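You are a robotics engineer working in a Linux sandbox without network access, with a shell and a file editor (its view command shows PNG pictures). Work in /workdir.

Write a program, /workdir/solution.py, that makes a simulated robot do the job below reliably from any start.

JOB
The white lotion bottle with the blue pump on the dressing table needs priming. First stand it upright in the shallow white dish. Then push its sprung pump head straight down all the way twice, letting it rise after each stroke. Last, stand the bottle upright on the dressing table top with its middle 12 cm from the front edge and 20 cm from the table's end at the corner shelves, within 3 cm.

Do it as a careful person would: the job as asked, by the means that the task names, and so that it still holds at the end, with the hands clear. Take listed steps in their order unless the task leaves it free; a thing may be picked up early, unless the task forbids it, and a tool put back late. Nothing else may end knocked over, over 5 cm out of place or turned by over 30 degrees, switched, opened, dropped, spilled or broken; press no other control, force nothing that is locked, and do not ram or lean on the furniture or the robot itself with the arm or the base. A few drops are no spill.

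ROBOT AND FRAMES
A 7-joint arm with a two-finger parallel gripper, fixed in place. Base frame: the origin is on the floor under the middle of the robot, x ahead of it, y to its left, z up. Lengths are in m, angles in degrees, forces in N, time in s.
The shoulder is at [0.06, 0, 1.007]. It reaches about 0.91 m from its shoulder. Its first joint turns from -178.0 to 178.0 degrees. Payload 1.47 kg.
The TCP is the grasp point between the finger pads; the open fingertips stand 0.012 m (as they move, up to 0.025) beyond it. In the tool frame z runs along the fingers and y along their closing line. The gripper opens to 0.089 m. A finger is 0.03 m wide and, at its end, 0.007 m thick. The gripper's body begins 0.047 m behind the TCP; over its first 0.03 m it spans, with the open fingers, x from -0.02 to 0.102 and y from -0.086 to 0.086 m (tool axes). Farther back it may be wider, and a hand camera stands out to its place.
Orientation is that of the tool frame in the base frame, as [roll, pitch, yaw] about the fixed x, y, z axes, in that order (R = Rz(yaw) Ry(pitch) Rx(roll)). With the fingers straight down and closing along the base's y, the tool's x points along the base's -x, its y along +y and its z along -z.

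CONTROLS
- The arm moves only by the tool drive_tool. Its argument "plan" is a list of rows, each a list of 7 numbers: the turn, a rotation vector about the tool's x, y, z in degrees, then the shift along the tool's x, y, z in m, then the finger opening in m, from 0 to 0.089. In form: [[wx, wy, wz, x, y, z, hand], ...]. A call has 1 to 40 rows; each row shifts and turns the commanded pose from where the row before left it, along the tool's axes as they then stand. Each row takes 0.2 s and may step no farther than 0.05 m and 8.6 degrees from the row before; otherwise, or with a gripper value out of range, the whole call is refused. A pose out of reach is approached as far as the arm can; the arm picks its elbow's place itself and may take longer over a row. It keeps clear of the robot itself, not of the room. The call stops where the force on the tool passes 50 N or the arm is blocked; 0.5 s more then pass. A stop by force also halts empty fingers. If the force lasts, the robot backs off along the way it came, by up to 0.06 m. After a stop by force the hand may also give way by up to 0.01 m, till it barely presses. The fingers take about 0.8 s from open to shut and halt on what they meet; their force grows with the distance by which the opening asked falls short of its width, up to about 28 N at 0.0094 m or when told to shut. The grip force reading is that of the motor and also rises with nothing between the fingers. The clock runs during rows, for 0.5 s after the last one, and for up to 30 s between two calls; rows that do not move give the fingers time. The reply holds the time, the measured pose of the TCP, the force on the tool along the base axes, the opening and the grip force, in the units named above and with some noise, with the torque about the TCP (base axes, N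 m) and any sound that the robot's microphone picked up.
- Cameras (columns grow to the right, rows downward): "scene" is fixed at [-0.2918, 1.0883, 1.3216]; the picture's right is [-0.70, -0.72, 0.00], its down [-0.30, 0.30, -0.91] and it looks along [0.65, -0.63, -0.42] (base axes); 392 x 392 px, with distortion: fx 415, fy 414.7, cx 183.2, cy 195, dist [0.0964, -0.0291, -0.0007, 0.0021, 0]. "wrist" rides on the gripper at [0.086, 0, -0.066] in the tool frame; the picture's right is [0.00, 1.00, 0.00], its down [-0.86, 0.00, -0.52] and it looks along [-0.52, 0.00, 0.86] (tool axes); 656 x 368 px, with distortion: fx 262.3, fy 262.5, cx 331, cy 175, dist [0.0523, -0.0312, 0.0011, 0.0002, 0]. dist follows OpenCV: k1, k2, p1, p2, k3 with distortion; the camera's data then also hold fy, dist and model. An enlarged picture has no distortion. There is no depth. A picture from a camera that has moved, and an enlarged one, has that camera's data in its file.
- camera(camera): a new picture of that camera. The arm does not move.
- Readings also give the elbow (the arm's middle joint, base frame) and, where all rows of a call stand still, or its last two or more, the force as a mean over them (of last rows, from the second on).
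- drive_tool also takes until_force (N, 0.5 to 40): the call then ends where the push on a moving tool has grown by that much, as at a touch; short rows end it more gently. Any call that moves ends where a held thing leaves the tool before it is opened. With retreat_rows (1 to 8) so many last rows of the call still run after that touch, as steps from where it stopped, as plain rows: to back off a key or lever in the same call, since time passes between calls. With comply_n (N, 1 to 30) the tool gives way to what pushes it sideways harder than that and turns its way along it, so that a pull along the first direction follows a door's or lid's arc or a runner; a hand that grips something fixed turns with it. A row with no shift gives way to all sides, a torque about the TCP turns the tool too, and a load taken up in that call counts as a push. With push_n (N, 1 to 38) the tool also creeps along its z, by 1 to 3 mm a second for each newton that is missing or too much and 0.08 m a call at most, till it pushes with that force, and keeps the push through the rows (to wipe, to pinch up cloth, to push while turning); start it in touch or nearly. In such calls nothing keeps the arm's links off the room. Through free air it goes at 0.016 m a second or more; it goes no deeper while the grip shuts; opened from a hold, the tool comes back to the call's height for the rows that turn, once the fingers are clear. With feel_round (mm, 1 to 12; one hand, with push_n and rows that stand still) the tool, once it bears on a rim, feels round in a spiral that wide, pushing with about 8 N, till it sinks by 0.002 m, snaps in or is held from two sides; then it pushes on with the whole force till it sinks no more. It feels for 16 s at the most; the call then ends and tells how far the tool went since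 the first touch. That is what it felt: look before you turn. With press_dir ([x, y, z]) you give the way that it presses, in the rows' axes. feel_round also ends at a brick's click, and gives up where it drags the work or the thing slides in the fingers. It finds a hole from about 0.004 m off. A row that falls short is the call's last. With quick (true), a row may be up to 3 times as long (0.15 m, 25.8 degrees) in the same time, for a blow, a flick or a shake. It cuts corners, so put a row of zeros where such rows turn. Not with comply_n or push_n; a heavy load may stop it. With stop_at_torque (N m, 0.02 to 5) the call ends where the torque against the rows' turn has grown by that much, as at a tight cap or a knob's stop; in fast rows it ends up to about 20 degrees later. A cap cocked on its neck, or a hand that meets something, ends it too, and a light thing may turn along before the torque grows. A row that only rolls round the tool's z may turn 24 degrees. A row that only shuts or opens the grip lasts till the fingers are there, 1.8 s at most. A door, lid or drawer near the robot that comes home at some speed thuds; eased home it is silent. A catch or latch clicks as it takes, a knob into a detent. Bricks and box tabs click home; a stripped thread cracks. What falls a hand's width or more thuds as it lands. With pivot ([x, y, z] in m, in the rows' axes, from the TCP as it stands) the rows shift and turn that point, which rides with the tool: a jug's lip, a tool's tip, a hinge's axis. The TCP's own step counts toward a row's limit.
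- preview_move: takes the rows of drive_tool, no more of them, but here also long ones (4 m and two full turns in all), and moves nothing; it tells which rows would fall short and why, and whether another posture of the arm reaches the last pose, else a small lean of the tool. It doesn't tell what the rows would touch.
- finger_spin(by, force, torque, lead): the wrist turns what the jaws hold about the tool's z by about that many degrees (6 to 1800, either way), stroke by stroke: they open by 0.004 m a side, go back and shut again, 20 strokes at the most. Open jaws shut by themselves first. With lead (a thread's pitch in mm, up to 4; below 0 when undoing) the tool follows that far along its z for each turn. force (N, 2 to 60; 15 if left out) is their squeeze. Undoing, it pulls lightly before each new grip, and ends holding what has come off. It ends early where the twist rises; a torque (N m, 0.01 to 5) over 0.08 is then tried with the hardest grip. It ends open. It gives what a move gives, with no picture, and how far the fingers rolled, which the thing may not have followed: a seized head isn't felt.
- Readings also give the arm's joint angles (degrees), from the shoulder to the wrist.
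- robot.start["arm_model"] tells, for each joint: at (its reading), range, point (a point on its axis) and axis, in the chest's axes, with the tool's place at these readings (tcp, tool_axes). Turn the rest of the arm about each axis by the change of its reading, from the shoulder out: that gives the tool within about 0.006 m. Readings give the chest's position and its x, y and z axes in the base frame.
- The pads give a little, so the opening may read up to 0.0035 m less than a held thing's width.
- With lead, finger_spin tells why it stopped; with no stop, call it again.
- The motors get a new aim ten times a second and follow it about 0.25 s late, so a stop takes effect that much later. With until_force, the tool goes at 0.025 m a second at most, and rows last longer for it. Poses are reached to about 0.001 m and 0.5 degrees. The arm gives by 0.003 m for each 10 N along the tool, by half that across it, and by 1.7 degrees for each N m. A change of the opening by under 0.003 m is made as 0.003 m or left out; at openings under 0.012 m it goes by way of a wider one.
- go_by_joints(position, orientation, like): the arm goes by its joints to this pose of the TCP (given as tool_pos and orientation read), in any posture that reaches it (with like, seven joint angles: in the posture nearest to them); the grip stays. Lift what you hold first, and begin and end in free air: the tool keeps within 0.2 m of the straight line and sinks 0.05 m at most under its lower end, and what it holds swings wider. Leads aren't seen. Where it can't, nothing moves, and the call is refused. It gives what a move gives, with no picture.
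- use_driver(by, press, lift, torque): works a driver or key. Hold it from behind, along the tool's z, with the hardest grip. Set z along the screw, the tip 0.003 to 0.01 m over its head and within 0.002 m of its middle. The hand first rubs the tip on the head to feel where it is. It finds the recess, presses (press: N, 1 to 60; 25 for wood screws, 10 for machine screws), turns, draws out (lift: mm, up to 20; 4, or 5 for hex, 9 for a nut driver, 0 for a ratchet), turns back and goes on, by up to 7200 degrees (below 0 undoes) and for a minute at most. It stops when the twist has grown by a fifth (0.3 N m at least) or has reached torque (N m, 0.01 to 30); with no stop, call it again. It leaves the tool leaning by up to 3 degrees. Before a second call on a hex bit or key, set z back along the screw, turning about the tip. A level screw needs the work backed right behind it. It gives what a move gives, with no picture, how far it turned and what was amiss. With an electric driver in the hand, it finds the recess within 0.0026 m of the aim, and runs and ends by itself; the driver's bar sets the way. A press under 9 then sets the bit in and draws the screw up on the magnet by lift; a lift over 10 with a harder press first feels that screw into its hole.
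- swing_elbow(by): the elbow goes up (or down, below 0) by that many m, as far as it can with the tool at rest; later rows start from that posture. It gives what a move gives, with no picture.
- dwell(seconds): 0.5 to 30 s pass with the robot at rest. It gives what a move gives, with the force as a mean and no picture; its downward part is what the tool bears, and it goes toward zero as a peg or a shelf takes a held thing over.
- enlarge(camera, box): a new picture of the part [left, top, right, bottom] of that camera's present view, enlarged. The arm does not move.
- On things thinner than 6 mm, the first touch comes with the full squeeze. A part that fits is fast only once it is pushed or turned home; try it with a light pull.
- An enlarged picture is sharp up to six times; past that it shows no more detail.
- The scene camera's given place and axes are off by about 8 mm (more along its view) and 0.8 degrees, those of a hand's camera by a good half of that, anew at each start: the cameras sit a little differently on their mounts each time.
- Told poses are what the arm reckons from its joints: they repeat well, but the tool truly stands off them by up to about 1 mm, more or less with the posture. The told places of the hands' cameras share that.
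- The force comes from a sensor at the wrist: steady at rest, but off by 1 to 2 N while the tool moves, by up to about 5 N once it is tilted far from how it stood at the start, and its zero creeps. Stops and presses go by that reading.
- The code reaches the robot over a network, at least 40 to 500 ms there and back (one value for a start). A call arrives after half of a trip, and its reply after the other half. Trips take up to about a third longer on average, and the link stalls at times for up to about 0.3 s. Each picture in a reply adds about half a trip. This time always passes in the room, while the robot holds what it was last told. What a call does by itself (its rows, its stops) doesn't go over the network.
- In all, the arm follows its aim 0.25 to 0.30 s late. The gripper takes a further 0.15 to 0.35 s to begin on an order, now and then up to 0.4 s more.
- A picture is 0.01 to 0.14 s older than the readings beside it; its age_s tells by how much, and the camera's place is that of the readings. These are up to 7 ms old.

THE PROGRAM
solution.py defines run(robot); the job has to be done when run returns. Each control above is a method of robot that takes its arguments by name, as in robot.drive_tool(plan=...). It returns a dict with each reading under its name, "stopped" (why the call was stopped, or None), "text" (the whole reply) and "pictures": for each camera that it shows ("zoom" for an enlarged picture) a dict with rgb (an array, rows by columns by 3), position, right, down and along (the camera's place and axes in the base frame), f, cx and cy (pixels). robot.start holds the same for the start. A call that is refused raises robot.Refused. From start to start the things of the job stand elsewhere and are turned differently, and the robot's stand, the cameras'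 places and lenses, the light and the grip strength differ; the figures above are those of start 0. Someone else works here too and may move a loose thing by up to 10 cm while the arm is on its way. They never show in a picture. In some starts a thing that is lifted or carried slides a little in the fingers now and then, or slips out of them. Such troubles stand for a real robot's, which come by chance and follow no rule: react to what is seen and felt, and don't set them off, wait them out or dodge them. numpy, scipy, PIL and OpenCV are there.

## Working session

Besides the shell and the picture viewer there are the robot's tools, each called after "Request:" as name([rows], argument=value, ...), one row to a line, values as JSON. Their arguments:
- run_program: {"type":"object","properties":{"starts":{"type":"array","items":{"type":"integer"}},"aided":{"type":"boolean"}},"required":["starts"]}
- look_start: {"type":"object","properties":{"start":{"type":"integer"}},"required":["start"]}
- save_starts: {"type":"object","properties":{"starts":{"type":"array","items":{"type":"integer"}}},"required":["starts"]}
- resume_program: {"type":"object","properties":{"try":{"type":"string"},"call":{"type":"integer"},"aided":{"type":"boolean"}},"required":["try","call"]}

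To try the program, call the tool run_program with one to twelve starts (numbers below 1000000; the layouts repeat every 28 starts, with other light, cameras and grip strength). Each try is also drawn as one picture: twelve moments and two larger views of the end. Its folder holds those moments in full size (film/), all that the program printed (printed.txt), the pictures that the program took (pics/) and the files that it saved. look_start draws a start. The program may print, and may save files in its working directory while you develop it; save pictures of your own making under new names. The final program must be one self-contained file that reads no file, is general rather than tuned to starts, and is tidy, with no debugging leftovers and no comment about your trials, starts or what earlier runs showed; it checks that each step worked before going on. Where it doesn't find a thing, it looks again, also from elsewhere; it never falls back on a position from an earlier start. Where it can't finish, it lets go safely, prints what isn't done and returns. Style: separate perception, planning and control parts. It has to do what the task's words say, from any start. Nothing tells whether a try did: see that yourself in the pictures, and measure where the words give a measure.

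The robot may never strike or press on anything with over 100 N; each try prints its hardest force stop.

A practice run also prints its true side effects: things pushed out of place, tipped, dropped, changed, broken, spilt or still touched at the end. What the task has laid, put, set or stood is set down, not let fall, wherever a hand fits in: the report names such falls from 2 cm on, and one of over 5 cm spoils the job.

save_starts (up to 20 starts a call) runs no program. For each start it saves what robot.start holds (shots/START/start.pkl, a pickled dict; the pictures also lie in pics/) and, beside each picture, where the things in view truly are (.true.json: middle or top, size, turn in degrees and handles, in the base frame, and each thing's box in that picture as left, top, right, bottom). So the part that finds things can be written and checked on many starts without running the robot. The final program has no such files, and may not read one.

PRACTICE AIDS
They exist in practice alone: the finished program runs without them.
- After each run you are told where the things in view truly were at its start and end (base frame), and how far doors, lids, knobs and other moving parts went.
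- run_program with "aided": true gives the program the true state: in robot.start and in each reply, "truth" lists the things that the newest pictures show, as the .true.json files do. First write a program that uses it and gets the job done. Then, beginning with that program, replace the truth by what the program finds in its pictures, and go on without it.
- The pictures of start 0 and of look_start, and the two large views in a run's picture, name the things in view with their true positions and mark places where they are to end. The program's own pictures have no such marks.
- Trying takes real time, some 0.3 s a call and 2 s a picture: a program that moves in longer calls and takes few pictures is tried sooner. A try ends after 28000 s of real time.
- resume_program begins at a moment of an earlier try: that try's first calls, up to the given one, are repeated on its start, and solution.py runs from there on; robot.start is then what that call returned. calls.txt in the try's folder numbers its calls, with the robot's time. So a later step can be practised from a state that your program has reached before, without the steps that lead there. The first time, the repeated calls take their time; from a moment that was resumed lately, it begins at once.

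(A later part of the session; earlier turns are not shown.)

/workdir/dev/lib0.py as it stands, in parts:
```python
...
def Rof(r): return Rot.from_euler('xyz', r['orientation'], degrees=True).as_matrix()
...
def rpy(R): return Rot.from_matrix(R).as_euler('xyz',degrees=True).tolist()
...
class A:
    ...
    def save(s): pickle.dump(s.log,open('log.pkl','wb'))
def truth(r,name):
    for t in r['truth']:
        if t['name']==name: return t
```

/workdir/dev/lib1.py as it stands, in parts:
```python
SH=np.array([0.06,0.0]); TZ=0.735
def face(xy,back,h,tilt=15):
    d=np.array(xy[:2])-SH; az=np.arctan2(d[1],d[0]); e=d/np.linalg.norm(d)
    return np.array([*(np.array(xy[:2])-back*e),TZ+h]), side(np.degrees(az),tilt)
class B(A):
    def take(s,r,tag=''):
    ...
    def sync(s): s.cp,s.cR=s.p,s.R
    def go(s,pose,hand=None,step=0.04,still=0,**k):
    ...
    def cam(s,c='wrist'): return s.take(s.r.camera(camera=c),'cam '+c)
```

```bash
cd /workdir; sed -E "s/, \(' brush'.*//; s/\('t dish', /D/; s/\('bottle', /B/; s/\('e pump', /P/; s/, None\)//g; s/\['mean force.*//" runs/006_start1/printed.txt | sed -n '18,52p' | cut -c1-330
```

```text
18 cam wrist [B[0.687, 0.49, 0.858], 0, D[0.635, 0.629, 0.747], 0, P[0.691, 0.481, 0.967], None, -0.0), ('ue box', [0.912, 0.601, 0.755], 0, ('tissue', [0.911, 0.6, 0.738], None
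19 go[0.6323 0.626  0.873 ] t 23.8 [0.6322, 0.6261, 0.8728] [179.5, -74.8, 47.8] F [0.5, -0.8, -3.6] M [-0.04, 0.07, 0.13] w 0.0708 27.4 q [50.9, 71.1, -7.7, 64.4, -1.7, -30.1, 8.6] None 
20 cam wrist [B[0.635, 0.63, 0.858], 0, D[0.635, 0.629, 0.747], 0, P[0.641, 0.622, 0.968], None, -0.0)
21 go[0.6323 0.626  0.836 ] t 26.9 [0.6323, 0.6263, 0.8468] [179.6, -74.8, 47.6] F [0.4, -1.0, -1.1] M [-0.05, 0.09, 0.1] w 0.0708 28.1 q [50.7, 75.4, -7.7, 60.8, -0.9, -30.8, 8.3] stopped in row 12: the force on the tool changed by as much as was asked; the commanded pose now lies on the row's line, as far along as the tool got
22 cam wrist [B[0.636, 0.63, 0.832], 0, D[0.635, 0.629, 0.747], 0, P[0.642, 0.623, 0.941], None, -0.0)
23 go[0.6323 0.6263 0.8468] t 28.2 [0.6325, 0.6262, 0.8469] [179.6, -74.8, 48.1] F [0.4, -0.8, 0.6] M [-0.03, 0.06, 0.12] w 0.0888 0.1 q [50.1, 75.4, -7.0, 60.7, -2.4, -30.9, 8.7] None 
24 cam wrist [B[0.636, 0.63, 0.831], 0, D[0.635, 0.629, 0.747], 0, P[0.642, 0.623, 0.941], None, -0.0)
25 go[0.5743 0.5626 0.843 ] t 29.9 [0.5738, 0.5622, 0.8428] [-179.2, -75.3, 47.0] F [0.4, -1.1, 0.7] M [-0.04, 0.06, 0.15] w 0.0888 0.1 q [52.3, 61.2, -7.5, 92.6, -1.2, -48.9, 7.6] None []
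26 cam wrist [B[0.636, 0.63, 0.831], 0, D[0.635, 0.629, 0.747], 0, P[0.642, 0.623, 0.941], None, -0.0)
27 go[0.5338 0.5183 0.985 ] t 31.5 [0.534, 0.517, 0.9843] [-179.2, -75.2, 47.0] F [0.4, -0.8, 0.6] M [-0.02, 0.05, 0.13] w 0.0888 0.0 q [53.1, 32.4, -7.7, 116.7, -3.2, -44.3, 6.2] None []
28 cam wrist [B[0.636, 0.63, 0.831], 0, D[0.635, 0.629, 0.747], 0, P[0.642, 0.623, 0.941], None, -0.0)
29 go[0.5348 0.5193 0.985 ] t 32.9 [0.5353, 0.5179, 0.9843] [-179.2, -75.3, 47.0] F [0.4, -0.9, 0.6] M [-0.03, 0.06, 0.13] w 0.0 22.5 q [53.0, 32.6, -7.7, 116.3, -3.2, -44.1, 6.2] None []
30 go[0.6223 0.615  0.979 ] t 34.9 [0.6221, 0.6134, 0.9787] [-179.2, -75.3, 47.0] F [0.5, -0.8, 0.6] M [-0.03, 0.05, 0.13] w 0.0 22.4 q [49.5, 53.7, -4.8, 78.1, -4.6, -27.1, 7.8] None 
31 go[0.6218 0.6145 0.961 ] t 36.9 [0.6219, 0.6143, 0.9658] [-179.3, -75.8, 47.1] F [-0.2, -1.9, 5.6] M [0.01, 0.01, 0.14] w 0.0 21.6 q [49.7, 55.7, -5.1, 77.3, -4.1, -28.9, 7.6] None 
32 go[0.6214 0.614  0.953 ] t 38.5 [0.6218, 0.6139, 0.9636] [-179.5, -76.5, 47.3] F [1.6, -0.4, 9.8] M [0.1, -0.09, 0.12] w 0.0 21.9 q [49.8, 56.3, -5.2, 77.1, -3.7, -30.0, 7.4] None 
33 go[0.621  0.6136 0.945 ] t 40.1 [0.6216, 0.6139, 0.9615] [-179.5, -77.1, 47.3] F [1.1, -1.3, 13.7] M [0.13, -0.12, 0.11] w 0.0 21.9 q [49.9, 56.9, -5.3, 76.9, -3.5, -30.9, 7.3] None 
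34 go[0.6206 0.6131 0.937 ] t 41.7 [0.6216, 0.6139, 0.9591] [-179.4, -77.7, 47.2] F [-0.3, -2.9, 18.7] M [0.19, -0.18, 0.11] w 0.0 21.9 q [49.9, 57.6, -5.4, 76.6, -3.2, -31.8, 7.2] None 
35 go[0.6201 0.6126 0.929 ] t 43.3 [0.6213, 0.6137, 0.957] [-179.2, -78.4, 47.0] F [0.0, -2.0, 22.7] M [0.26, -0.23, 0.1] w 0.0 22.0 q [50.0, 58.3, -5.4, 76.3, -3.0, -32.9, 7.1] None 
36 go[0.6197 0.6122 0.921 ] t 44.9 [0.6211, 0.6136, 0.9548] [-179.2, -78.9, 47.0] F [-1.3, -3.5, 27.2] M [0.29, -0.26, 0.1] w 0.0 21.9 q [50.0, 58.9, -5.4, 75.9, -2.9, -33.7, 7.0] None 
37 go[0.6193 0.6118 0.913 ] t 47.0 [0.6216, 0.6145, 0.9621] [-179.5, -80.7, 47.3] F [-0.5, -2.5, 9.8] M [0.05, -0.06, 0.1] w 0.0 22.1 q [50.0, 59.3, -5.4, 75.3, -2.4, -35.3, 6.5] stopped in row 5: the arm was blocked; the commanded pose is now the measured one 
38 cam wrist [B[0.636, 0.631, 0.832], 0, D[0.636, 0.629, 0.747], 0, P[0.643, 0.624, 0.938], None, 0.0038)
39 go[0.6223 0.615  0.979 ] t 48.9 [0.6226, 0.6147, 0.9689] [180.0, -73.7, 47.4] F [0.2, -0.9, 0.3] M [0.0, 0.02, 0.11] w 0.0 23.0 q [49.9, 54.3, -5.0, 77.6, -3.6, -25.6, 7.0] None 
40 cam wrist [B[0.636, 0.63, 0.831], 0, D[0.636, 0.629, 0.747], 0, P[0.642, 0.623, 0.941], None, -0.0)
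41 go[0.6219 0.6145 0.961 ] t 51.0 [0.6229, 0.6151, 0.9633] [-179.9, -75.1, 47.3] F [-0.9, -1.9, 11.4] M [0.07, -0.06, 0.1] w 0.0 21.8 q [50.0, 55.8, -5.2, 77.0, -3.1, -27.8, 6.8] None 
42 go[0.6208 0.6134 0.953 ] t 52.5 [0.622, 0.6141, 0.9616] [-179.8, -75.7, 47.2] F [0.8, -0.6, 14.8] M [0.17, -0.14, 0.11] w 0.0 21.9 q [50.1, 56.2, -5.4, 77.2, -2.8, -29.1, 6.7] None 
43 go[0.6205 0.613  0.945 ] t 54.1 [0.622, 0.614, 0.9591] [-179.8, -76.4, 47.2] F [0.5, -0.8, 19.5] M [0.23, -0.2, 0.09] w 0.0 22.4 q [50.2, 56.9, -5.4, 76.9, -2.5, -30.0, 6.6] None 
44 go[0.62   0.6125 0.937 ] t 55.7 [0.6219, 0.6137, 0.9569] [-179.7, -77.0, 47.2] F [0.4, -0.7, 24.2] M [0.28, -0.25, 0.1] w 0.0 22.0 q [50.2, 57.6, -5.5, 76.6, -2.4, -31.1, 6.6] None 
45 go[0.6196 0.6121 0.929 ] t 57.8 [0.6217, 0.6146, 0.9632] [-179.9, -78.7, 47.4] F [-0.1, -2.4, 8.9] M [0.06, -0.05, 0.13] w 0.0 21.3 q [50.4, 57.8, -5.6, 76.3, -1.8, -32.7, 6.2] stopped in row 5: the arm was blocked; the commanded pose is now the measured one 
46 cam wrist [B[0.636, 0.631, 0.832], 0, D[0.636, 0.629, 0.747], 0, P[0.642, 0.624, 0.938], None, 0.0032)
47 go[0.6223 0.615  0.979 ] t 59.5 [0.6222, 0.6145, 0.9701] [179.4, -73.7, 47.9] F [0.3, -0.5, 0.5] M [-0.03, 0.03, 0.07] w 0.0 22.3 q [49.9, 54.0, -4.8, 77.8, -3.2, -25.6, 6.4] None 
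48 cam wrist [B[0.636, 0.63, 0.831], 0, D[0.636, 0.629, 0.747], 0, P[0.642, 0.623, 0.941], None, -0.0)
49 go[0.5348 0.5193 0.985 ] t 61.0 [0.5348, 0.5197, 0.9776] [179.7, -73.8, 47.8] F [0.1, -0.6, 0.2] M [0.0, 0.02, 0.07] w 0.0 22.4 q [52.4, 32.6, -6.3, 116.2, -1.8, -42.6, 4.4] None ['stops so far: 2']
50 go[0.5348 0.5193 0.985 ] t 62.6 [0.5357, 0.5194, 0.9783] [179.7, -73.9, 47.8] F [0.2, -0.7, 0.4] M [-0.01, 0.03, 0.09] w 0.0888 0.0 q [52.3, 32.6, -6.2, 116.1, -1.9, -42.5, 4.4] None 
51 cam wrist [B[0.636, 0.63, 0.831], 0, D[0.636, 0.629, 0.747], 0, P[0.642, 0.623, 0.941], None, -0.0)
52 go[0.5753 0.5636 0.843 ] t 64.2 [0.5738, 0.5621, 0.8354] [179.7, -73.9, 47.8] F [0.1, -0.6, 0.5] M [-0.03, 0.03, 0.08] w 0.0888 0.0 q [50.5, 61.1, -4.5, 92.6, -0.3, -47.5, 4.2] None ['stops so far: 2']
```

```bash
cd /workdir; sed -i 's/for t in r.get(.truth.,\[\]) if .centre. in t\]/for t in r.get("truth",[]) if t["name"].startswith(("body","trinket"))]/g' dev/lib1.py; cat dev/lib0.py dev/lib1.py - > solution.py <<'E'
def run(robot):
    a=B(robot); a.sync(); a.hand=0.0
    p0,R0=a.p,a.R
    a.go((p0-[0,0,0.008],R0))
    d=(R0.T@np.array([0,0,-1.])).tolist()
    for n in (10,20,30,38):
        a.take(robot.drive_tool(plan=[[0,0,0,0,0,0,0.0]]*8,push_n=n,press_dir=d),'push %d'%n); a.cam()
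    a.take(robot.dwell(seconds=0.5))
    a.take(robot.drive_tool(plan=[[0,0,0,*(-0.01*np.array(d)),0.0]]*2),'up 20');a.cam()
    a.take(robot.drive_tool(plan=[[0,0,0,*(-0.01*np.array(d)),0.0]]*2),'up 20');a.cam()
    a.take(robot.drive_tool(plan=[[0,0,0,*(-0.01*np.array(d)),0.0]]*2),'up 20');a.cam()
    a.save()
E
```

```text
(no output)
```

Request:
resume_program(try="006_start1", call=30, aided=true)

```text
start 1: the program ran to its end; ended at 50 s after 16 calls; force stops 0; side effects: body lotion pump was pressed out of turn; picture: runs/007_start1/film.png
truly, at the start (base frame, m): body lotion pump bottle middle [0.737, 0.347, 0.823], turned 109.0 degrees; trinket dish middle [0.635, 0.629, 0.747], turned 125.0 degrees; body lotion pump bottle pump middle [0.741, 0.338, 0.933], slid to -0.0 (shut 0.0, open 0.013); dressing table top top [0.594, 0.538, 0.735], turned -45.0 degrees
truly, at the end (base frame, m): body lotion pump bottle middle [0.636, 0.63, 0.831], turned 129.0 degrees; trinket dish middle [0.636, 0.629, 0.747], turned 125.0 degrees; body lotion pump bottle pump middle [0.642, 0.623, 0.941], slid to -0.0 (shut 0.0, open 0.013); dressing table top top [0.594, 0.538, 0.735], turned -45.0 degrees; makeup brush middle [0.418, 0.713, 0.751], turned -20.0 degrees; tissue box middle [0.912, 0.601, 0.755], turned -42.0 degrees; tissue middle [0.911, 0.6, 0.738], its own corners [[0.804, 0.631, 0.738], [0.953, 0.497, 0.738], [0.953, 0.497, 0.739], [0.804, 0.631, 0.739]], 52% lying open; cotton bud box lid middle [0.53, 0.955, 0.762], turned -37.0 degrees; cotton bud middle [0.516, 0.939, 0.741], turned -38.0 degrees; cotton bud box middle [0.53, 0.955, 0.747], turned -37.0 degrees
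truly, parts that move: body lotion pump bottle pump slides from 0 (shut) to 13 (open) mm: -0 at the start, -0 to 7.6 on the way, -0 at the end; top drawer slides from 0 (shut) to 410 (open) mm: 0 at the start, 0 to 0 on the way, 0 at the end; brush drawer slides from 0 (shut) to 410 (open) mm: 0 at the start, 0 to 0 on the way, 0 at the end
.9, -5.3, 75.8, -3.6, -31.3, 7.2] None ['mean force: [-1.02, -2.69, 15.22]']
5 cam wrist [('bottle', [0.636, 0.631, 0.832], 1, None), ('t dish', [0.635, 0.629, 0.747], 0, None), ('e pump', [0.643, 0.624, 0.934], None, 0.0076)]
6 push 30 t 43.0 [0.6233, 0.6164, 0.9628] [179.5, -80.0, 48.4] F [-0.5, -2.1, 9.2] M [0.06, -0.07, 0.1] w 0.0 21.8 q [49.9, 59.2, -5.4, 74.7, -2.8, -33.9, 6.6] stopped in row 8: the arm was blocked; the commanded pose is now the measured one ['mean force: [-1.6, -3.87, 25.3]', 'stops so far: 1', 'stopped in row 8: the arm was blocked; the commanded pose is now the measured one']
7 cam wrist [('bottle', [0.637, 0.631, 0.832], 1, None), ('t dish', [0.635, 0.629, 0.747], 0, None), ('e pump', [0.644, 0.625, 0.938], None, 0.0036)]
8 push 38 t 45.8 [0.6266, 0.6203, 0.9622] [178.3, -84.4, 49.7] F [-0.6, -1.9, 9.5] M [0.03, -0.05, 0.09] w 0.0 22.7 q [49.8, 63.7, -5.3, 70.0, -1.7, -38.0, 5.9] stopped in row 8: the arm was blocked; the commanded pose is now the measured one ['mean force: [-1.17, -3.24, 22.96]', 'stops so far: 2', 'stopped in row 8: the arm was blocked; the commanded pose is now the measured one']
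9 cam wrist [('bottle', [0.639, 0.634, 0.833], 3, None), ('t dish', [0.636, 0.63, 0.748], 1, None), ('e pump', [0.648, 0.63, 0.939], None, 0.0035)]
10  t 46.9 [0.627, 0.6201, 0.9621] [178.4, -84.4, 49.6] F [-0.5, -1.9, 9.4] M [0.04, -0.05, 0.11] w 0.0 21.8 q [49.7, 63.7, -5.3, 69.9, -1.8, -37.9, 5.9] None ['mean force: [-0.51, -1.82, 9.44]', 'stops so far: 2']
11 up 20 t 47.9 [0.6252, 0.6178, 0.9711] [179.0, -83.2, 48.9] F [0.2, -0.8, 0.8] M [-0.07, 0.05, 0.09] w 0.0 22.7 q [49.7, 60.9, -5.1, 72.6, -2.2, -36.7, 6.0] None ['stops so far: 2']
12 cam wrist [('bottle', [0.636, 0.63, 0.831], 0, None), ('t dish', [0.636, 0.629, 0.747], 0, None), ('e pump', [0.642, 0.623, 0.941], None, -0.0)]
13 up 20 t 49.1 [0.623, 0.616, 0.9908] [179.1, -83.2, 48.9] F [0.2, -0.8, 0.9] M [-0.07, 0.07, 0.1] w 0.0 22.2 q [49.7, 57.8, -5.0, 74.8, -2.4, -35.8, 5.9] None ['stops so far: 2']
14 cam wrist [('bottle', [0.636, 0.63, 0.831], 0, None), ('t dish', [0.636, 0.629, 0.747], 0, None), ('e pump', [0.642, 0.623, 0.941], None, -0.0)]
15 up 20 t 50.2 [0.6212, 0.6137, 1.0109] [179.1, -83.2, 48.9] F [0.1, -0.7, 0.8] M [-0.07, 0.06, 0.09] w 0.0 22.5 q [49.7, 54.8, -4.9, 76.7, -2.7, -34.7, 6.0] None ['stops so far: 2']
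16 cam wrist [('bottle', [0.636, 0.63, 0.831], 0, None), ('t dish', [0.636, 0.629, 0.747], 0, None), ('e pump', [0.642, 0.623, 0.941], None, -0.0)]
```

```bash
cd /workdir; cat $(ls -d runs/*/ | tail -1)printed.txt | cut -c1-420
```

```text
1 go[0.622  0.6136 0.9709] t 35.7 [0.6224, 0.6147, 0.9716] [-179.3, -75.3, 47.1] F [0.4, -0.7, 0.5] M [-0.01, 0.04, 0.12] w 0.0 22.6 q [49.6, 54.8, -4.9, 77.5, -4.4, -27.6, 7.7] None []
2 push 10 t 37.9 [0.6225, 0.6148, 0.9643] [-179.3, -76.3, 47.1] F [-0.6, -2.2, 8.9] M [0.05, -0.03, 0.12] w 0.0 22.0 q [49.7, 56.3, -5.1, 76.8, -3.9, -29.4, 7.5] None ['mean force: [-0.35, -1.65, 6.07]']
3 cam wrist [('bottle', [0.636, 0.63, 0.832], 0, None), ('t dish', [0.635, 0.629, 0.747], 0, None), ('e pump', [0.642, 0.623, 0.938], None, 0.0034)]
4 push 20 t 40.2 [0.6231, 0.6153, 0.9593] [179.8, -77.5, 48.1] F [-1.2, -3.0, 18.3] M [0.2, -0.16, 0.12] w 0.0 22.3 q [49.7, 57.9, -5.3, 75.8, -3.6, -31.3, 7.2] None ['mean force: [-1.02, -2.69, 15.22]']
5 cam wrist [('bottle', [0.636, 0.631, 0.832], 1, None), ('t dish', [0.635, 0.629, 0.747], 0, None), ('e pump', [0.643, 0.624, 0.934], None, 0.0076)]
6 push 30 t 43.0 [0.6233, 0.6164, 0.9628] [179.5, -80.0, 48.4] F [-0.5, -2.1, 9.2] M [0.06, -0.07, 0.1] w 0.0 21.8 q [49.9, 59.2, -5.4, 74.7, -2.8, -33.9, 6.6] stopped in row 8: the arm was blocked; the commanded pose is now the measured one ['mean force: [-1.6, -3.87, 25.3]', 'stops so far: 1', 'stopped in row 8: the arm was blocked; the commanded pose is now the measured one']
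7 cam wrist [('bottle', [0.637, 0.631, 0.832], 1, None), ('t dish', [0.635, 0.629, 0.747], 0, None), ('e pump', [0.644, 0.625, 0.938], None, 0.0036)]
8 push 38 t 45.8 [0.6266, 0.6203, 0.9622] [178.3, -84.4, 49.7] F [-0.6, -1.9, 9.5] M [0.03, -0.05, 0.09] w 0.0 22.7 q [49.8, 63.7, -5.3, 70.0, -1.7, -38.0, 5.9] stopped in row 8: the arm was blocked; the commanded pose is now the measured one ['mean force: [-1.17, -3.24, 22.96]', 'stops so far: 2', 'stopped in row 8: the arm was blocked; the commanded pose is now the measured one']
9 cam wrist [('bottle', [0.639, 0.634, 0.833], 3, None), ('t dish', [0.636, 0.63, 0.748], 1, None), ('e pump', [0.648, 0.63, 0.939], None, 0.0035)]
10  t 46.9 [0.627, 0.6201, 0.9621] [178.4, -84.4, 49.6] F [-0.5, -1.9, 9.4] M [0.04, -0.05, 0.11] w 0.0 21.8 q [49.7, 63.7, -5.3, 69.9, -1.8, -37.9, 5.9] None ['mean force: [-0.51, -1.82, 9.44]', 'stops so far: 2']
11 up 20 t 47.9 [0.6252, 0.6178, 0.9711] [179.0, -83.2, 48.9] F [0.2, -0.8, 0.8] M [-0.07, 0.05, 0.09] w 0.0 22.7 q [49.7, 60.9, -5.1, 72.6, -2.2, -36.7, 6.0] None ['stops so far: 2']
12 cam wrist [('bottle', [0.636, 0.63, 0.831], 0, None), ('t dish', [0.636, 0.629, 0.747], 0, None), ('e pump', [0.642, 0.623, 0.941], None, -0.0)]
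13 up 20 t 49.1 [0.623, 0.616, 0.9908] [179.1, -83.2, 48.9] F [0.2, -0.8, 0.9] M [-0.07, 0.07, 0.1] w 0.0 22.2 q [49.7, 57.8, -5.0, 74.8, -2.4, -35.8, 5.9] None ['stops so far: 2']
14 cam wrist [('bottle', [0.636, 0.63, 0.831], 0, None), ('t dish', [0.636, 0.629, 0.747], 0, None), ('e pump', [0.642, 0.623, 0.941], None, -0.0)]
15 up 20 t 50.2 [0.6212, 0.6137, 1.0109] [179.1, -83.2, 48.9] F [0.1, -0.7, 0.8] M [-0.07, 0.06, 0.09] w 0.0 22.5 q [49.7, 54.8, -4.9, 76.7, -2.7, -34.7, 6.0] None ['stops so far: 2']
16 cam wrist [('bottle', [0.636, 0.63, 0.831], 0, None), ('t dish', [0.636, 0.629, 0.747], 0, None), ('e pump', [0.642, 0.623, 0.941], None, -0.0)]
```

```bash
cd /workdir; cat > dev/kin.py <<'E'
import sys; sys.path.insert(0,'dev')
from lib0 import *
from scipy.optimize import least_squares, minimize
M=pickle.load(open('shots/0/start.pkl','rb'))['arm_model']
P0=np.array(M['point']);A0=np.array(M['axis']);A0/=np.linalg.norm(A0,axis=1)[:,None];Q0=np.array(M['at']);CH=np.array([0,0,1.007])
def fk(q):
    R=np.eye(3);t=np.zeros(3);ps=[];ax=[]
    for i in range(7):
        ps.append(R@P0[i]+t+CH);ax.append(R@A0[i])
        Ri=Rot.from_rotvec(A0[i]*np.radians(q[i]-Q0[i])).as_matrix()
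        t=R@(P0[i]-Ri@P0[i])+t;R=R@Ri
    return R@np.array(M['tcp'])+t+CH,R@np.array(M['tool_axes']).T,np.array(ps),np.array(ax)
def jac(q,pt=None):
    p,R,ps,ax=fk(q); p=p if pt is None else p+R@pt
    return np.vstack([np.cross(ax,p-ps).T,ax.T])
def side(az, tilt):
    a,t=np.radians(az),np.radians(tilt)
    z=np.array([np.cos(a)*np.cos(t),np.sin(a)*np.cos(t),-np.sin(t)])
    x=np.array([np.cos(a)*np.sin(t),np.sin(a)*np.sin(t),np.cos(t)])
    return np.column_stack([x,np.cross(z,x),z])
def ik(p,R,q0,w=1e-4):
    def f(q):
        pp,RR,_,_=fk(q); return np.r_[(pp-p)*1000,np.degrees(Rot.from_matrix(RR@R.T).as_rotvec())*5,w*(q-q0)]
    s=least_squares(f,np.array(q0,float)); return s.x,np.abs(s.fun[:6]).max()
if __name__=='__main__':
    for run,i,cp,i0 in (('005_start12',114,[0.6275,0.4769,0.932],36),('006_start1',36,[0.6197,0.6122,0.921],30)):
        L=pickle.load(open(f'runs/{run}/log.pkl','rb'));r=L[i]
        q=np.array(r['joint angles']);p,R,ps,ax=fk(q);print(p,r['tool_pos'],np.round(rpy(R),1),r['orientation'])
        qc,e=ik(np.array(cp)+p-r['tool_pos'],Rof(L[i0]),q,1e-2)
        F=np.array(r['contact_force'])-L[i0]['contact_force'];Mo=np.array(r['moment'])-L[i0]['moment']
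        tau=jac(q).T@np.r_[F,Mo]
        print('dq',np.round(q-qc,2),'tau',np.round(tau,2),'k',np.round(tau/np.radians(q-qc)))
        print(np.round(ps,3))
E
python3 dev/kin.py
```

```text
[0.63073563 0.47837028 0.95380991] [0.6299, 0.4787, 0.9547] [179.7 -77.8  40.3] [-179.9, -77.9, 40.0]
dq [ 0.14 -0.88 -0.23 -0.56  0.34 -1.35 -0.21] tau [-5.100e-01 -1.825e+01 -2.050e+00 -1.164e+01  1.010e+00 -6.680e+00
 -1.000e-02] k [-214. 1186.  510. 1183.  173.  284.    3.]
[[0.06  0.    1.007]
 [0.06  0.    1.007]
 [0.199 0.151 1.216]
 [0.231 0.171 1.18 ]
 [0.442 0.304 0.932]
 [0.442 0.304 0.932]
 [0.519 0.384 0.985]]
[0.62103683 0.61480075 0.95492541] [0.6211, 0.6136, 0.9548] [-179.   -78.9   46.9] [-179.2, -78.9, 47.0]
dq [ 0.02 -1.67 -0.15 -0.18  0.1  -1.74 -0.06] tau [-4.400e-01 -2.240e+01 -1.060e+00 -1.461e+01  7.400e-01 -7.300e+00
 -1.000e-02] k [-1027.   770.   417.  4576.   428.   241.     8.]
[[0.06  0.    1.007]
 [0.06  0.    1.007]
 [0.221 0.192 1.158]
 [0.242 0.21  1.114]
 [0.456 0.418 0.928]
 [0.456 0.418 0.928]
 [0.523 0.506 0.984]]
```

```bash
cd /workdir; cat dev/lib0.py dev/lib1.py - > solution.py <<'E'
def run(robot):
    a=B(robot); a.sync(); a.hand=0.0
    p0,R0=a.p,a.R
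    e=np.array([R0[0,2],R0[1,2],0]);e/=np.linalg.norm(e)
    dn=R0.T@np.array([0,0,-1.]); d=R0.T@(np.array([0,0,-1.])-0.075*e)
    row=lambda v:[0,0,0,*[float(x) for x in v],0.0]
    print('A: down, hold, up in one call')
    a.take(robot.drive_tool(plan=[row(dn*0.01)]+[row(d*0.005)]*11+[row(0*d)]*4+[row(-d*0.011)]*5+[row(-dn*0.01)]),'A');a.cam()
    print('B: until_force')
    a.take(robot.drive_tool(plan=[row(dn*0.01)]),'B0')
    a.take(robot.drive_tool(plan=[row(d*0.003)]*25,until_force=36),'B');a.cam()
    a.take(robot.drive_tool(plan=[row(-dn*0.01)]*3+[row(0*d)]*2),'up30');a.cam()
    a.sync(); a.go((p0,R0),still=2)
    print('C: until_force, retreat')
    a.take(robot.drive_tool(plan=[row(dn*0.01)]),'C0')
    a.take(robot.drive_tool(plan=[row(d*0.003)]*25+[row(-dn*0.01)]*3,until_force=36,retreat_rows=3),'C');a.cam()
    a.save()
E
```

```text
(no output)
```

Request:
resume_program(try="006_start1", call=30, aided=true)

```text
start 1: the program ran to its end; ended at 56 s after 11 calls; force stops 0; side effects: none; picture: runs/008_start1/film.png
truly, at the start (base frame, m): body lotion pump bottle middle [0.737, 0.347, 0.823], turned 109.0 degrees; trinket dish middle [0.635, 0.629, 0.747], turned 125.0 degrees; body lotion pump bottle pump middle [0.741, 0.338, 0.933], slid to -0.0 (shut 0.0, open 0.013); dressing table top top [0.594, 0.538, 0.735], turned -45.0 degrees
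truly, at the end (base frame, m): body lotion pump bottle middle [0.636, 0.63, 0.831], turned 129.0 degrees; trinket dish middle [0.635, 0.629, 0.747], turned 125.0 degrees; body lotion pump bottle pump middle [0.642, 0.623, 0.941], slid to -0.0 (shut 0.0, open 0.013); dressing table top top [0.594, 0.538, 0.735], turned -45.0 degrees; makeup brush middle [0.418, 0.713, 0.751], turned -20.0 degrees; tissue box middle [0.912, 0.601, 0.755], turned -42.0 degrees; tissue middle [0.911, 0.6, 0.738], its own corners [[0.804, 0.631, 0.738], [0.953, 0.497, 0.738], [0.953, 0.497, 0.739], [0.804, 0.631, 0.739]], 52% lying open; cotton bud box lid middle [0.53, 0.955, 0.762], turned -37.0 degrees; cotton bud middle [0.516, 0.939, 0.741], turned -38.0 degrees; cotton bud box middle [0.53, 0.955, 0.747], turned -37.0 degrees; top drawer middle [0.456, 0.765, 0.612], slid to 0.0 (shut 0.0, open 0.41)
truly, parts that move: body lotion pump bottle pump slides from 0 (shut) to 13 (open) mm: -0 at the start, -0 to 3.8 on the way, -0 at the end; top drawer slides from 0 (shut) to 410 (open) mm: 0 at the start, 0 to 0 on the way, 0 at the end
A: down, hold, up in one call
1 A t 39.9 [0.6219, 0.6142, 0.9781] [-179.2, -75.2, 47.0] F [0.3, -0.7, 0.6] M [-0.04, 0.05, 0.1] w 0.0 23.0 q [49.3, 53.8, -4.3, 78.0, -4.2, -27.0, 7.1] None []
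2 cam wrist [('bottle', [0.636, 0.63, 0.831], 0, None), ('t dish', [0.635, 0.629, 0.747], 0, None), ('e pump', [0.642, 0.623, 0.941], None, -0.0)]
B: until_force
3 B0 t 40.8 [0.622, 0.6143, 0.9698] [-179.4, -75.3, 47.1] F [0.2, -0.9, 0.7] M [-0.04, 0.06, 0.12] w 0.0 22.6 q [49.4, 54.9, -4.5, 77.6, -4.0, -27.9, 7.0] None []
4 B t 45.8 [0.621, 0.614, 0.962] [-178.4, -81.4, 46.3] F [-0.5, -2.2, 9.7] M [0.07, -0.07, 0.09] w 0.0 22.2 q [51.0, 59.8, -7.4, 75.3, -2.6, -36.4, 8.5] stopped in row 22: the force on the tool changed by as much as was asked; the commanded pose now lies on the row's line, as far along as the tool got ["stopped in row 22: the force on the tool changed by as much as was asked; the commanded pose now lies on the row's line, as far along as the tool got"]
5 cam wrist [('bottle', [0.636, 0.631, 0.832], 0, None), ('t dish', [0.635, 0.629, 0.747], 0, None), ('e pump', [0.643, 0.624, 0.938], None, 0.0037)]
6 up30 t 47.5 [0.6197, 0.6115, 0.9819] [-178.6, -80.3, 46.4] F [0.2, -0.9, 0.9] M [-0.06, 0.07, 0.12] w 0.0 22.8 q [50.8, 55.9, -7.0, 77.8, -3.5, -34.0, 8.7] None ['mean force: [0.39, -0.63, 0.73]']
7 cam wrist [('bottle', [0.636, 0.63, 0.831], 0, None), ('t dish', [0.635, 0.629, 0.747], 0, None), ('e pump', [0.642, 0.623, 0.941], None, -0.0)]
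8 go[0.622  0.6136 0.9789] t 48.8 [0.6219, 0.6133, 0.979] [-179.1, -75.2, 46.9] F [0.2, -0.6, 0.5] M [-0.02, 0.03, 0.09] w 0.0 22.2 q [49.9, 53.6, -5.8, 78.2, -5.5, -27.1, 9.3] None ['mean force: [0.28, -0.67, 0.33]']
C: until_force, retreat
9 C0 t 49.6 [0.6219, 0.6137, 0.9693] [-179.2, -75.3, 47.0] F [0.2, -0.4, 0.9] M [-0.08, 0.08, 0.06] w 0.0 22.8 q [50.0, 54.8, -5.9, 77.8, -5.2, -28.0, 9.1] None []
10 C t 55.9 [0.6215, 0.6132, 0.981] [-178.9, -80.3, 46.8] F [0.1, -0.7, 0.7] M [-0.06, 0.05, 0.09] w 0.0 23.1 q [50.3, 56.4, -6.1, 77.0, -3.3, -33.6, 7.8] None ['a touch in row 22; it went on from row 26']
11 cam wrist [('bottle', [0.636, 0.63, 0.831], 0, None), ('t dish', [0.635, 0.629, 0.747], 0, None), ('e pump', [0.642, 0.623, 0.941], None, -0.0)]
```

```bash
cd /workdir; cat $(ls -d runs/*/ | tail -1)printed.txt | cut -c1-520
```

```text
A: down, hold, up in one call
1 A t 39.9 [0.6219, 0.6142, 0.9781] [-179.2, -75.2, 47.0] F [0.3, -0.7, 0.6] M [-0.04, 0.05, 0.1] w 0.0 23.0 q [49.3, 53.8, -4.3, 78.0, -4.2, -27.0, 7.1] None []
2 cam wrist [('bottle', [0.636, 0.63, 0.831], 0, None), ('t dish', [0.635, 0.629, 0.747], 0, None), ('e pump', [0.642, 0.623, 0.941], None, -0.0)]
B: until_force
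3 B0 t 40.8 [0.622, 0.6143, 0.9698] [-179.4, -75.3, 47.1] F [0.2, -0.9, 0.7] M [-0.04, 0.06, 0.12] w 0.0 22.6 q [49.4, 54.9, -4.5, 77.6, -4.0, -27.9, 7.0] None []
4 B t 45.8 [0.621, 0.614, 0.962] [-178.4, -81.4, 46.3] F [-0.5, -2.2, 9.7] M [0.07, -0.07, 0.09] w 0.0 22.2 q [51.0, 59.8, -7.4, 75.3, -2.6, -36.4, 8.5] stopped in row 22: the force on the tool changed by as much as was asked; the commanded pose now lies on the row's line, as far along as the tool got ["stopped in row 22: the force on the tool changed by as much as was asked; the commanded pose now lies on the row's line, as far along as the tool got"]
5 cam wrist [('bottle', [0.636, 0.631, 0.832], 0, None), ('t dish', [0.635, 0.629, 0.747], 0, None), ('e pump', [0.643, 0.624, 0.938], None, 0.0037)]
6 up30 t 47.5 [0.6197, 0.6115, 0.9819] [-178.6, -80.3, 46.4] F [0.2, -0.9, 0.9] M [-0.06, 0.07, 0.12] w 0.0 22.8 q [50.8, 55.9, -7.0, 77.8, -3.5, -34.0, 8.7] None ['mean force: [0.39, -0.63, 0.73]']
7 cam wrist [('bottle', [0.636, 0.63, 0.831], 0, None), ('t dish', [0.635, 0.629, 0.747], 0, None), ('e pump', [0.642, 0.623, 0.941], None, -0.0)]
8 go[0.622  0.6136 0.9789] t 48.8 [0.6219, 0.6133, 0.979] [-179.1, -75.2, 46.9] F [0.2, -0.6, 0.5] M [-0.02, 0.03, 0.09] w 0.0 22.2 q [49.9, 53.6, -5.8, 78.2, -5.5, -27.1, 9.3] None ['mean force: [0.28, -0.67, 0.33]']
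C: until_force, retreat
9 C0 t 49.6 [0.6219, 0.6137, 0.9693] [-179.2, -75.3, 47.0] F [0.2, -0.4, 0.9] M [-0.08, 0.08, 0.06] w 0.0 22.8 q [50.0, 54.8, -5.9, 77.8, -5.2, -28.0, 9.1] None []
10 C t 55.9 [0.6215, 0.6132, 0.981] [-178.9, -80.3, 46.8] F [0.1, -0.7, 0.7] M [-0.06, 0.05, 0.09] w 0.0 23.1 q [50.3, 56.4, -6.1, 77.0, -3.3, -33.6, 7.8] None ['a touch in row 22; it went on from row 26']
11 cam wrist [('bottle', [0.636, 0.63, 0.831], 0, None), ('t dish', [0.635, 0.629, 0.747], 0, None), ('e pump', [0.642, 0.623, 0.941], None, -0.0)]
```

```bash
cd /workdir; cat dev/lib0.py dev/lib1.py - > solution.py <<'E'
import builtins,io
BN='body lotion pump bottle'
buf=open('log.txt','w')
def print(*a,**k): builtins.print(*a,file=buf,flush=True)
def run(robot):
    a=B(robot)
    try: job(robot,a)
    finally: a.save()
def job(robot,a):
    def cam(tag,c='wrist'):
        r=a.cam(c); r['tag']=tag; r['pose']=(a.p,a.R); r['w']=a.last['grip_width']; return r
    def tr(name,tag):
        r=cam(tag); t=truth(r,name) or truth(cam('scene','scene'),name); return np.array(t['centre'])
    T=truth(robot.start,'dressing table top'); y=np.radians(T['yaw']); u=np.array([np.cos(y),np.sin(y)]); v=np.array([-u[1],u[0]])
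    G=np.array(T['top'][:2])-0.24*u-0.08*v
    az=np.radians(20)
    p,R=face(SH+0.8*np.array([np.cos(az),np.sin(az)]),0.38,0.40,15)
    a.take(robot.go_by_joints(position=p.tolist(),orientation=rpy(R),like=[20,-30,0,150,0,-15,0]),'gbj'); a.cp,a.cR=p,R
    cam('first')
    a.go(face(np.array(T['top'][:2])-0.1*u,0.33,0.38,20))
    D=tr('trinket dish','survey')
    a.go(face(G,0.22,0.30)); cam('goal')
    a.go(face(D,0.17,0.25)); D=tr('trinket dish','dish'); Bp=tr(BN,'dish2')
    def grasp(Bp,dz):
        a.go(face(Bp,0.15,0.25),hand=0.089); Bp=tr(BN,'bottle')
        for back in (0.09,0.09,0.09):
            a.go(face(Bp,back,0.10+dz)); B2=tr(BN,'near')
            if np.linalg.norm(B2-Bp)<0.002: break
            builtins.print('moved',Bp,B2); Bp=B2
        a.go(face(Bp,0.004,0.10+dz),step=0.015); cam('around')
        a.go(face(Bp,0.004,0.10+dz),hand=0.0); cam('held')
        a.go(face(Bp,0.004,0.138),step=0.01,still=3); cam('lifted')
        return Bp
    def put(P,dz):
        a.go(face(P,0.004,0.138),step=0.02,still=3); r=cam('over')
        if dz:
            P2=tr('trinket dish','over')
            if np.linalg.norm(P2-P)>0.003:
                builtins.print('dish moved',P,P2); P=P2; a.go(face(P,0.004,0.138),step=0.02,still=3); cam('over')
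        if a.last['grip_width']<0.06: builtins.print('lost'); return False
        a.go(face(P,0.004,0.09+dz),step=0.003,until_force=4); cam('down')
        a.go((a.cp,a.cR),hand=0.089); cam('released')
        a.go(face(P,0.09,0.10+dz),step=0.02); cam('near_after')
        a.go(face(P,0.15,0.25)); return True
    Bp=grasp(Bp,0)
    a.go(face((Bp+D)/2,0.004,0.138),step=0.02,still=3)
    D=tr('trinket dish','half')
    if not put(D,0.008):
        a.go((a.cp+[0,0,0.15],a.cR),hand=0.089); cam('lost'); a.take(robot.dwell(seconds=3)); cam('lost'); cam('lost','scene'); return
    Bp=tr(BN,'indish')
    a.go(face(Bp,0.15,0.25),hand=0.0)
    for s in range(2):
        a.go(face(Bp,0.0203,0.242),still=3); f0=a.last['contact_force'][2]
        a.go(face(Bp,0.0203+0.001,0.219),step=0.004,still=2)
        f1=a.last['contact_force'][2]-f0; d1=0.969-a.p[2]
        fe=float(np.clip(f1*0.0135/d1*1.15+6,12,44))
        r=a.go(face(Bp,0.0203+0.006,0.219-0.06),step=0.003,until_force=min(40,fe-f1))
        dn=a.R.T@np.array([0,0,-1.])
        a.take(robot.drive_tool(plan=[[0,0,0,*(-0.01*dn).tolist(),0.0]]*3+[[0,0,0,0,0,0,0.0]]*2),'up'); a.sync()
        builtins.print('stroke f1 %.1f d1 %.4f fe %.1f depth %.4f pitch %.1f'%(f1,d1,fe,0.969-(a.p[2]-0.03),a.last['orientation'][1]),(r['stopped'] or '')[:45]); cam('stroke')
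    a.go(face(Bp,0.15,0.25)); 
    Bp=grasp(Bp,0.008)
    if not put(G,0):
        a.go((a.cp+[0,0,0.15],a.cR),hand=0.089); cam('lost'); a.take(robot.dwell(seconds=3)); cam('lost'); cam('lost','scene'); return
    cam('end')
E
```

```text
(no output)
```

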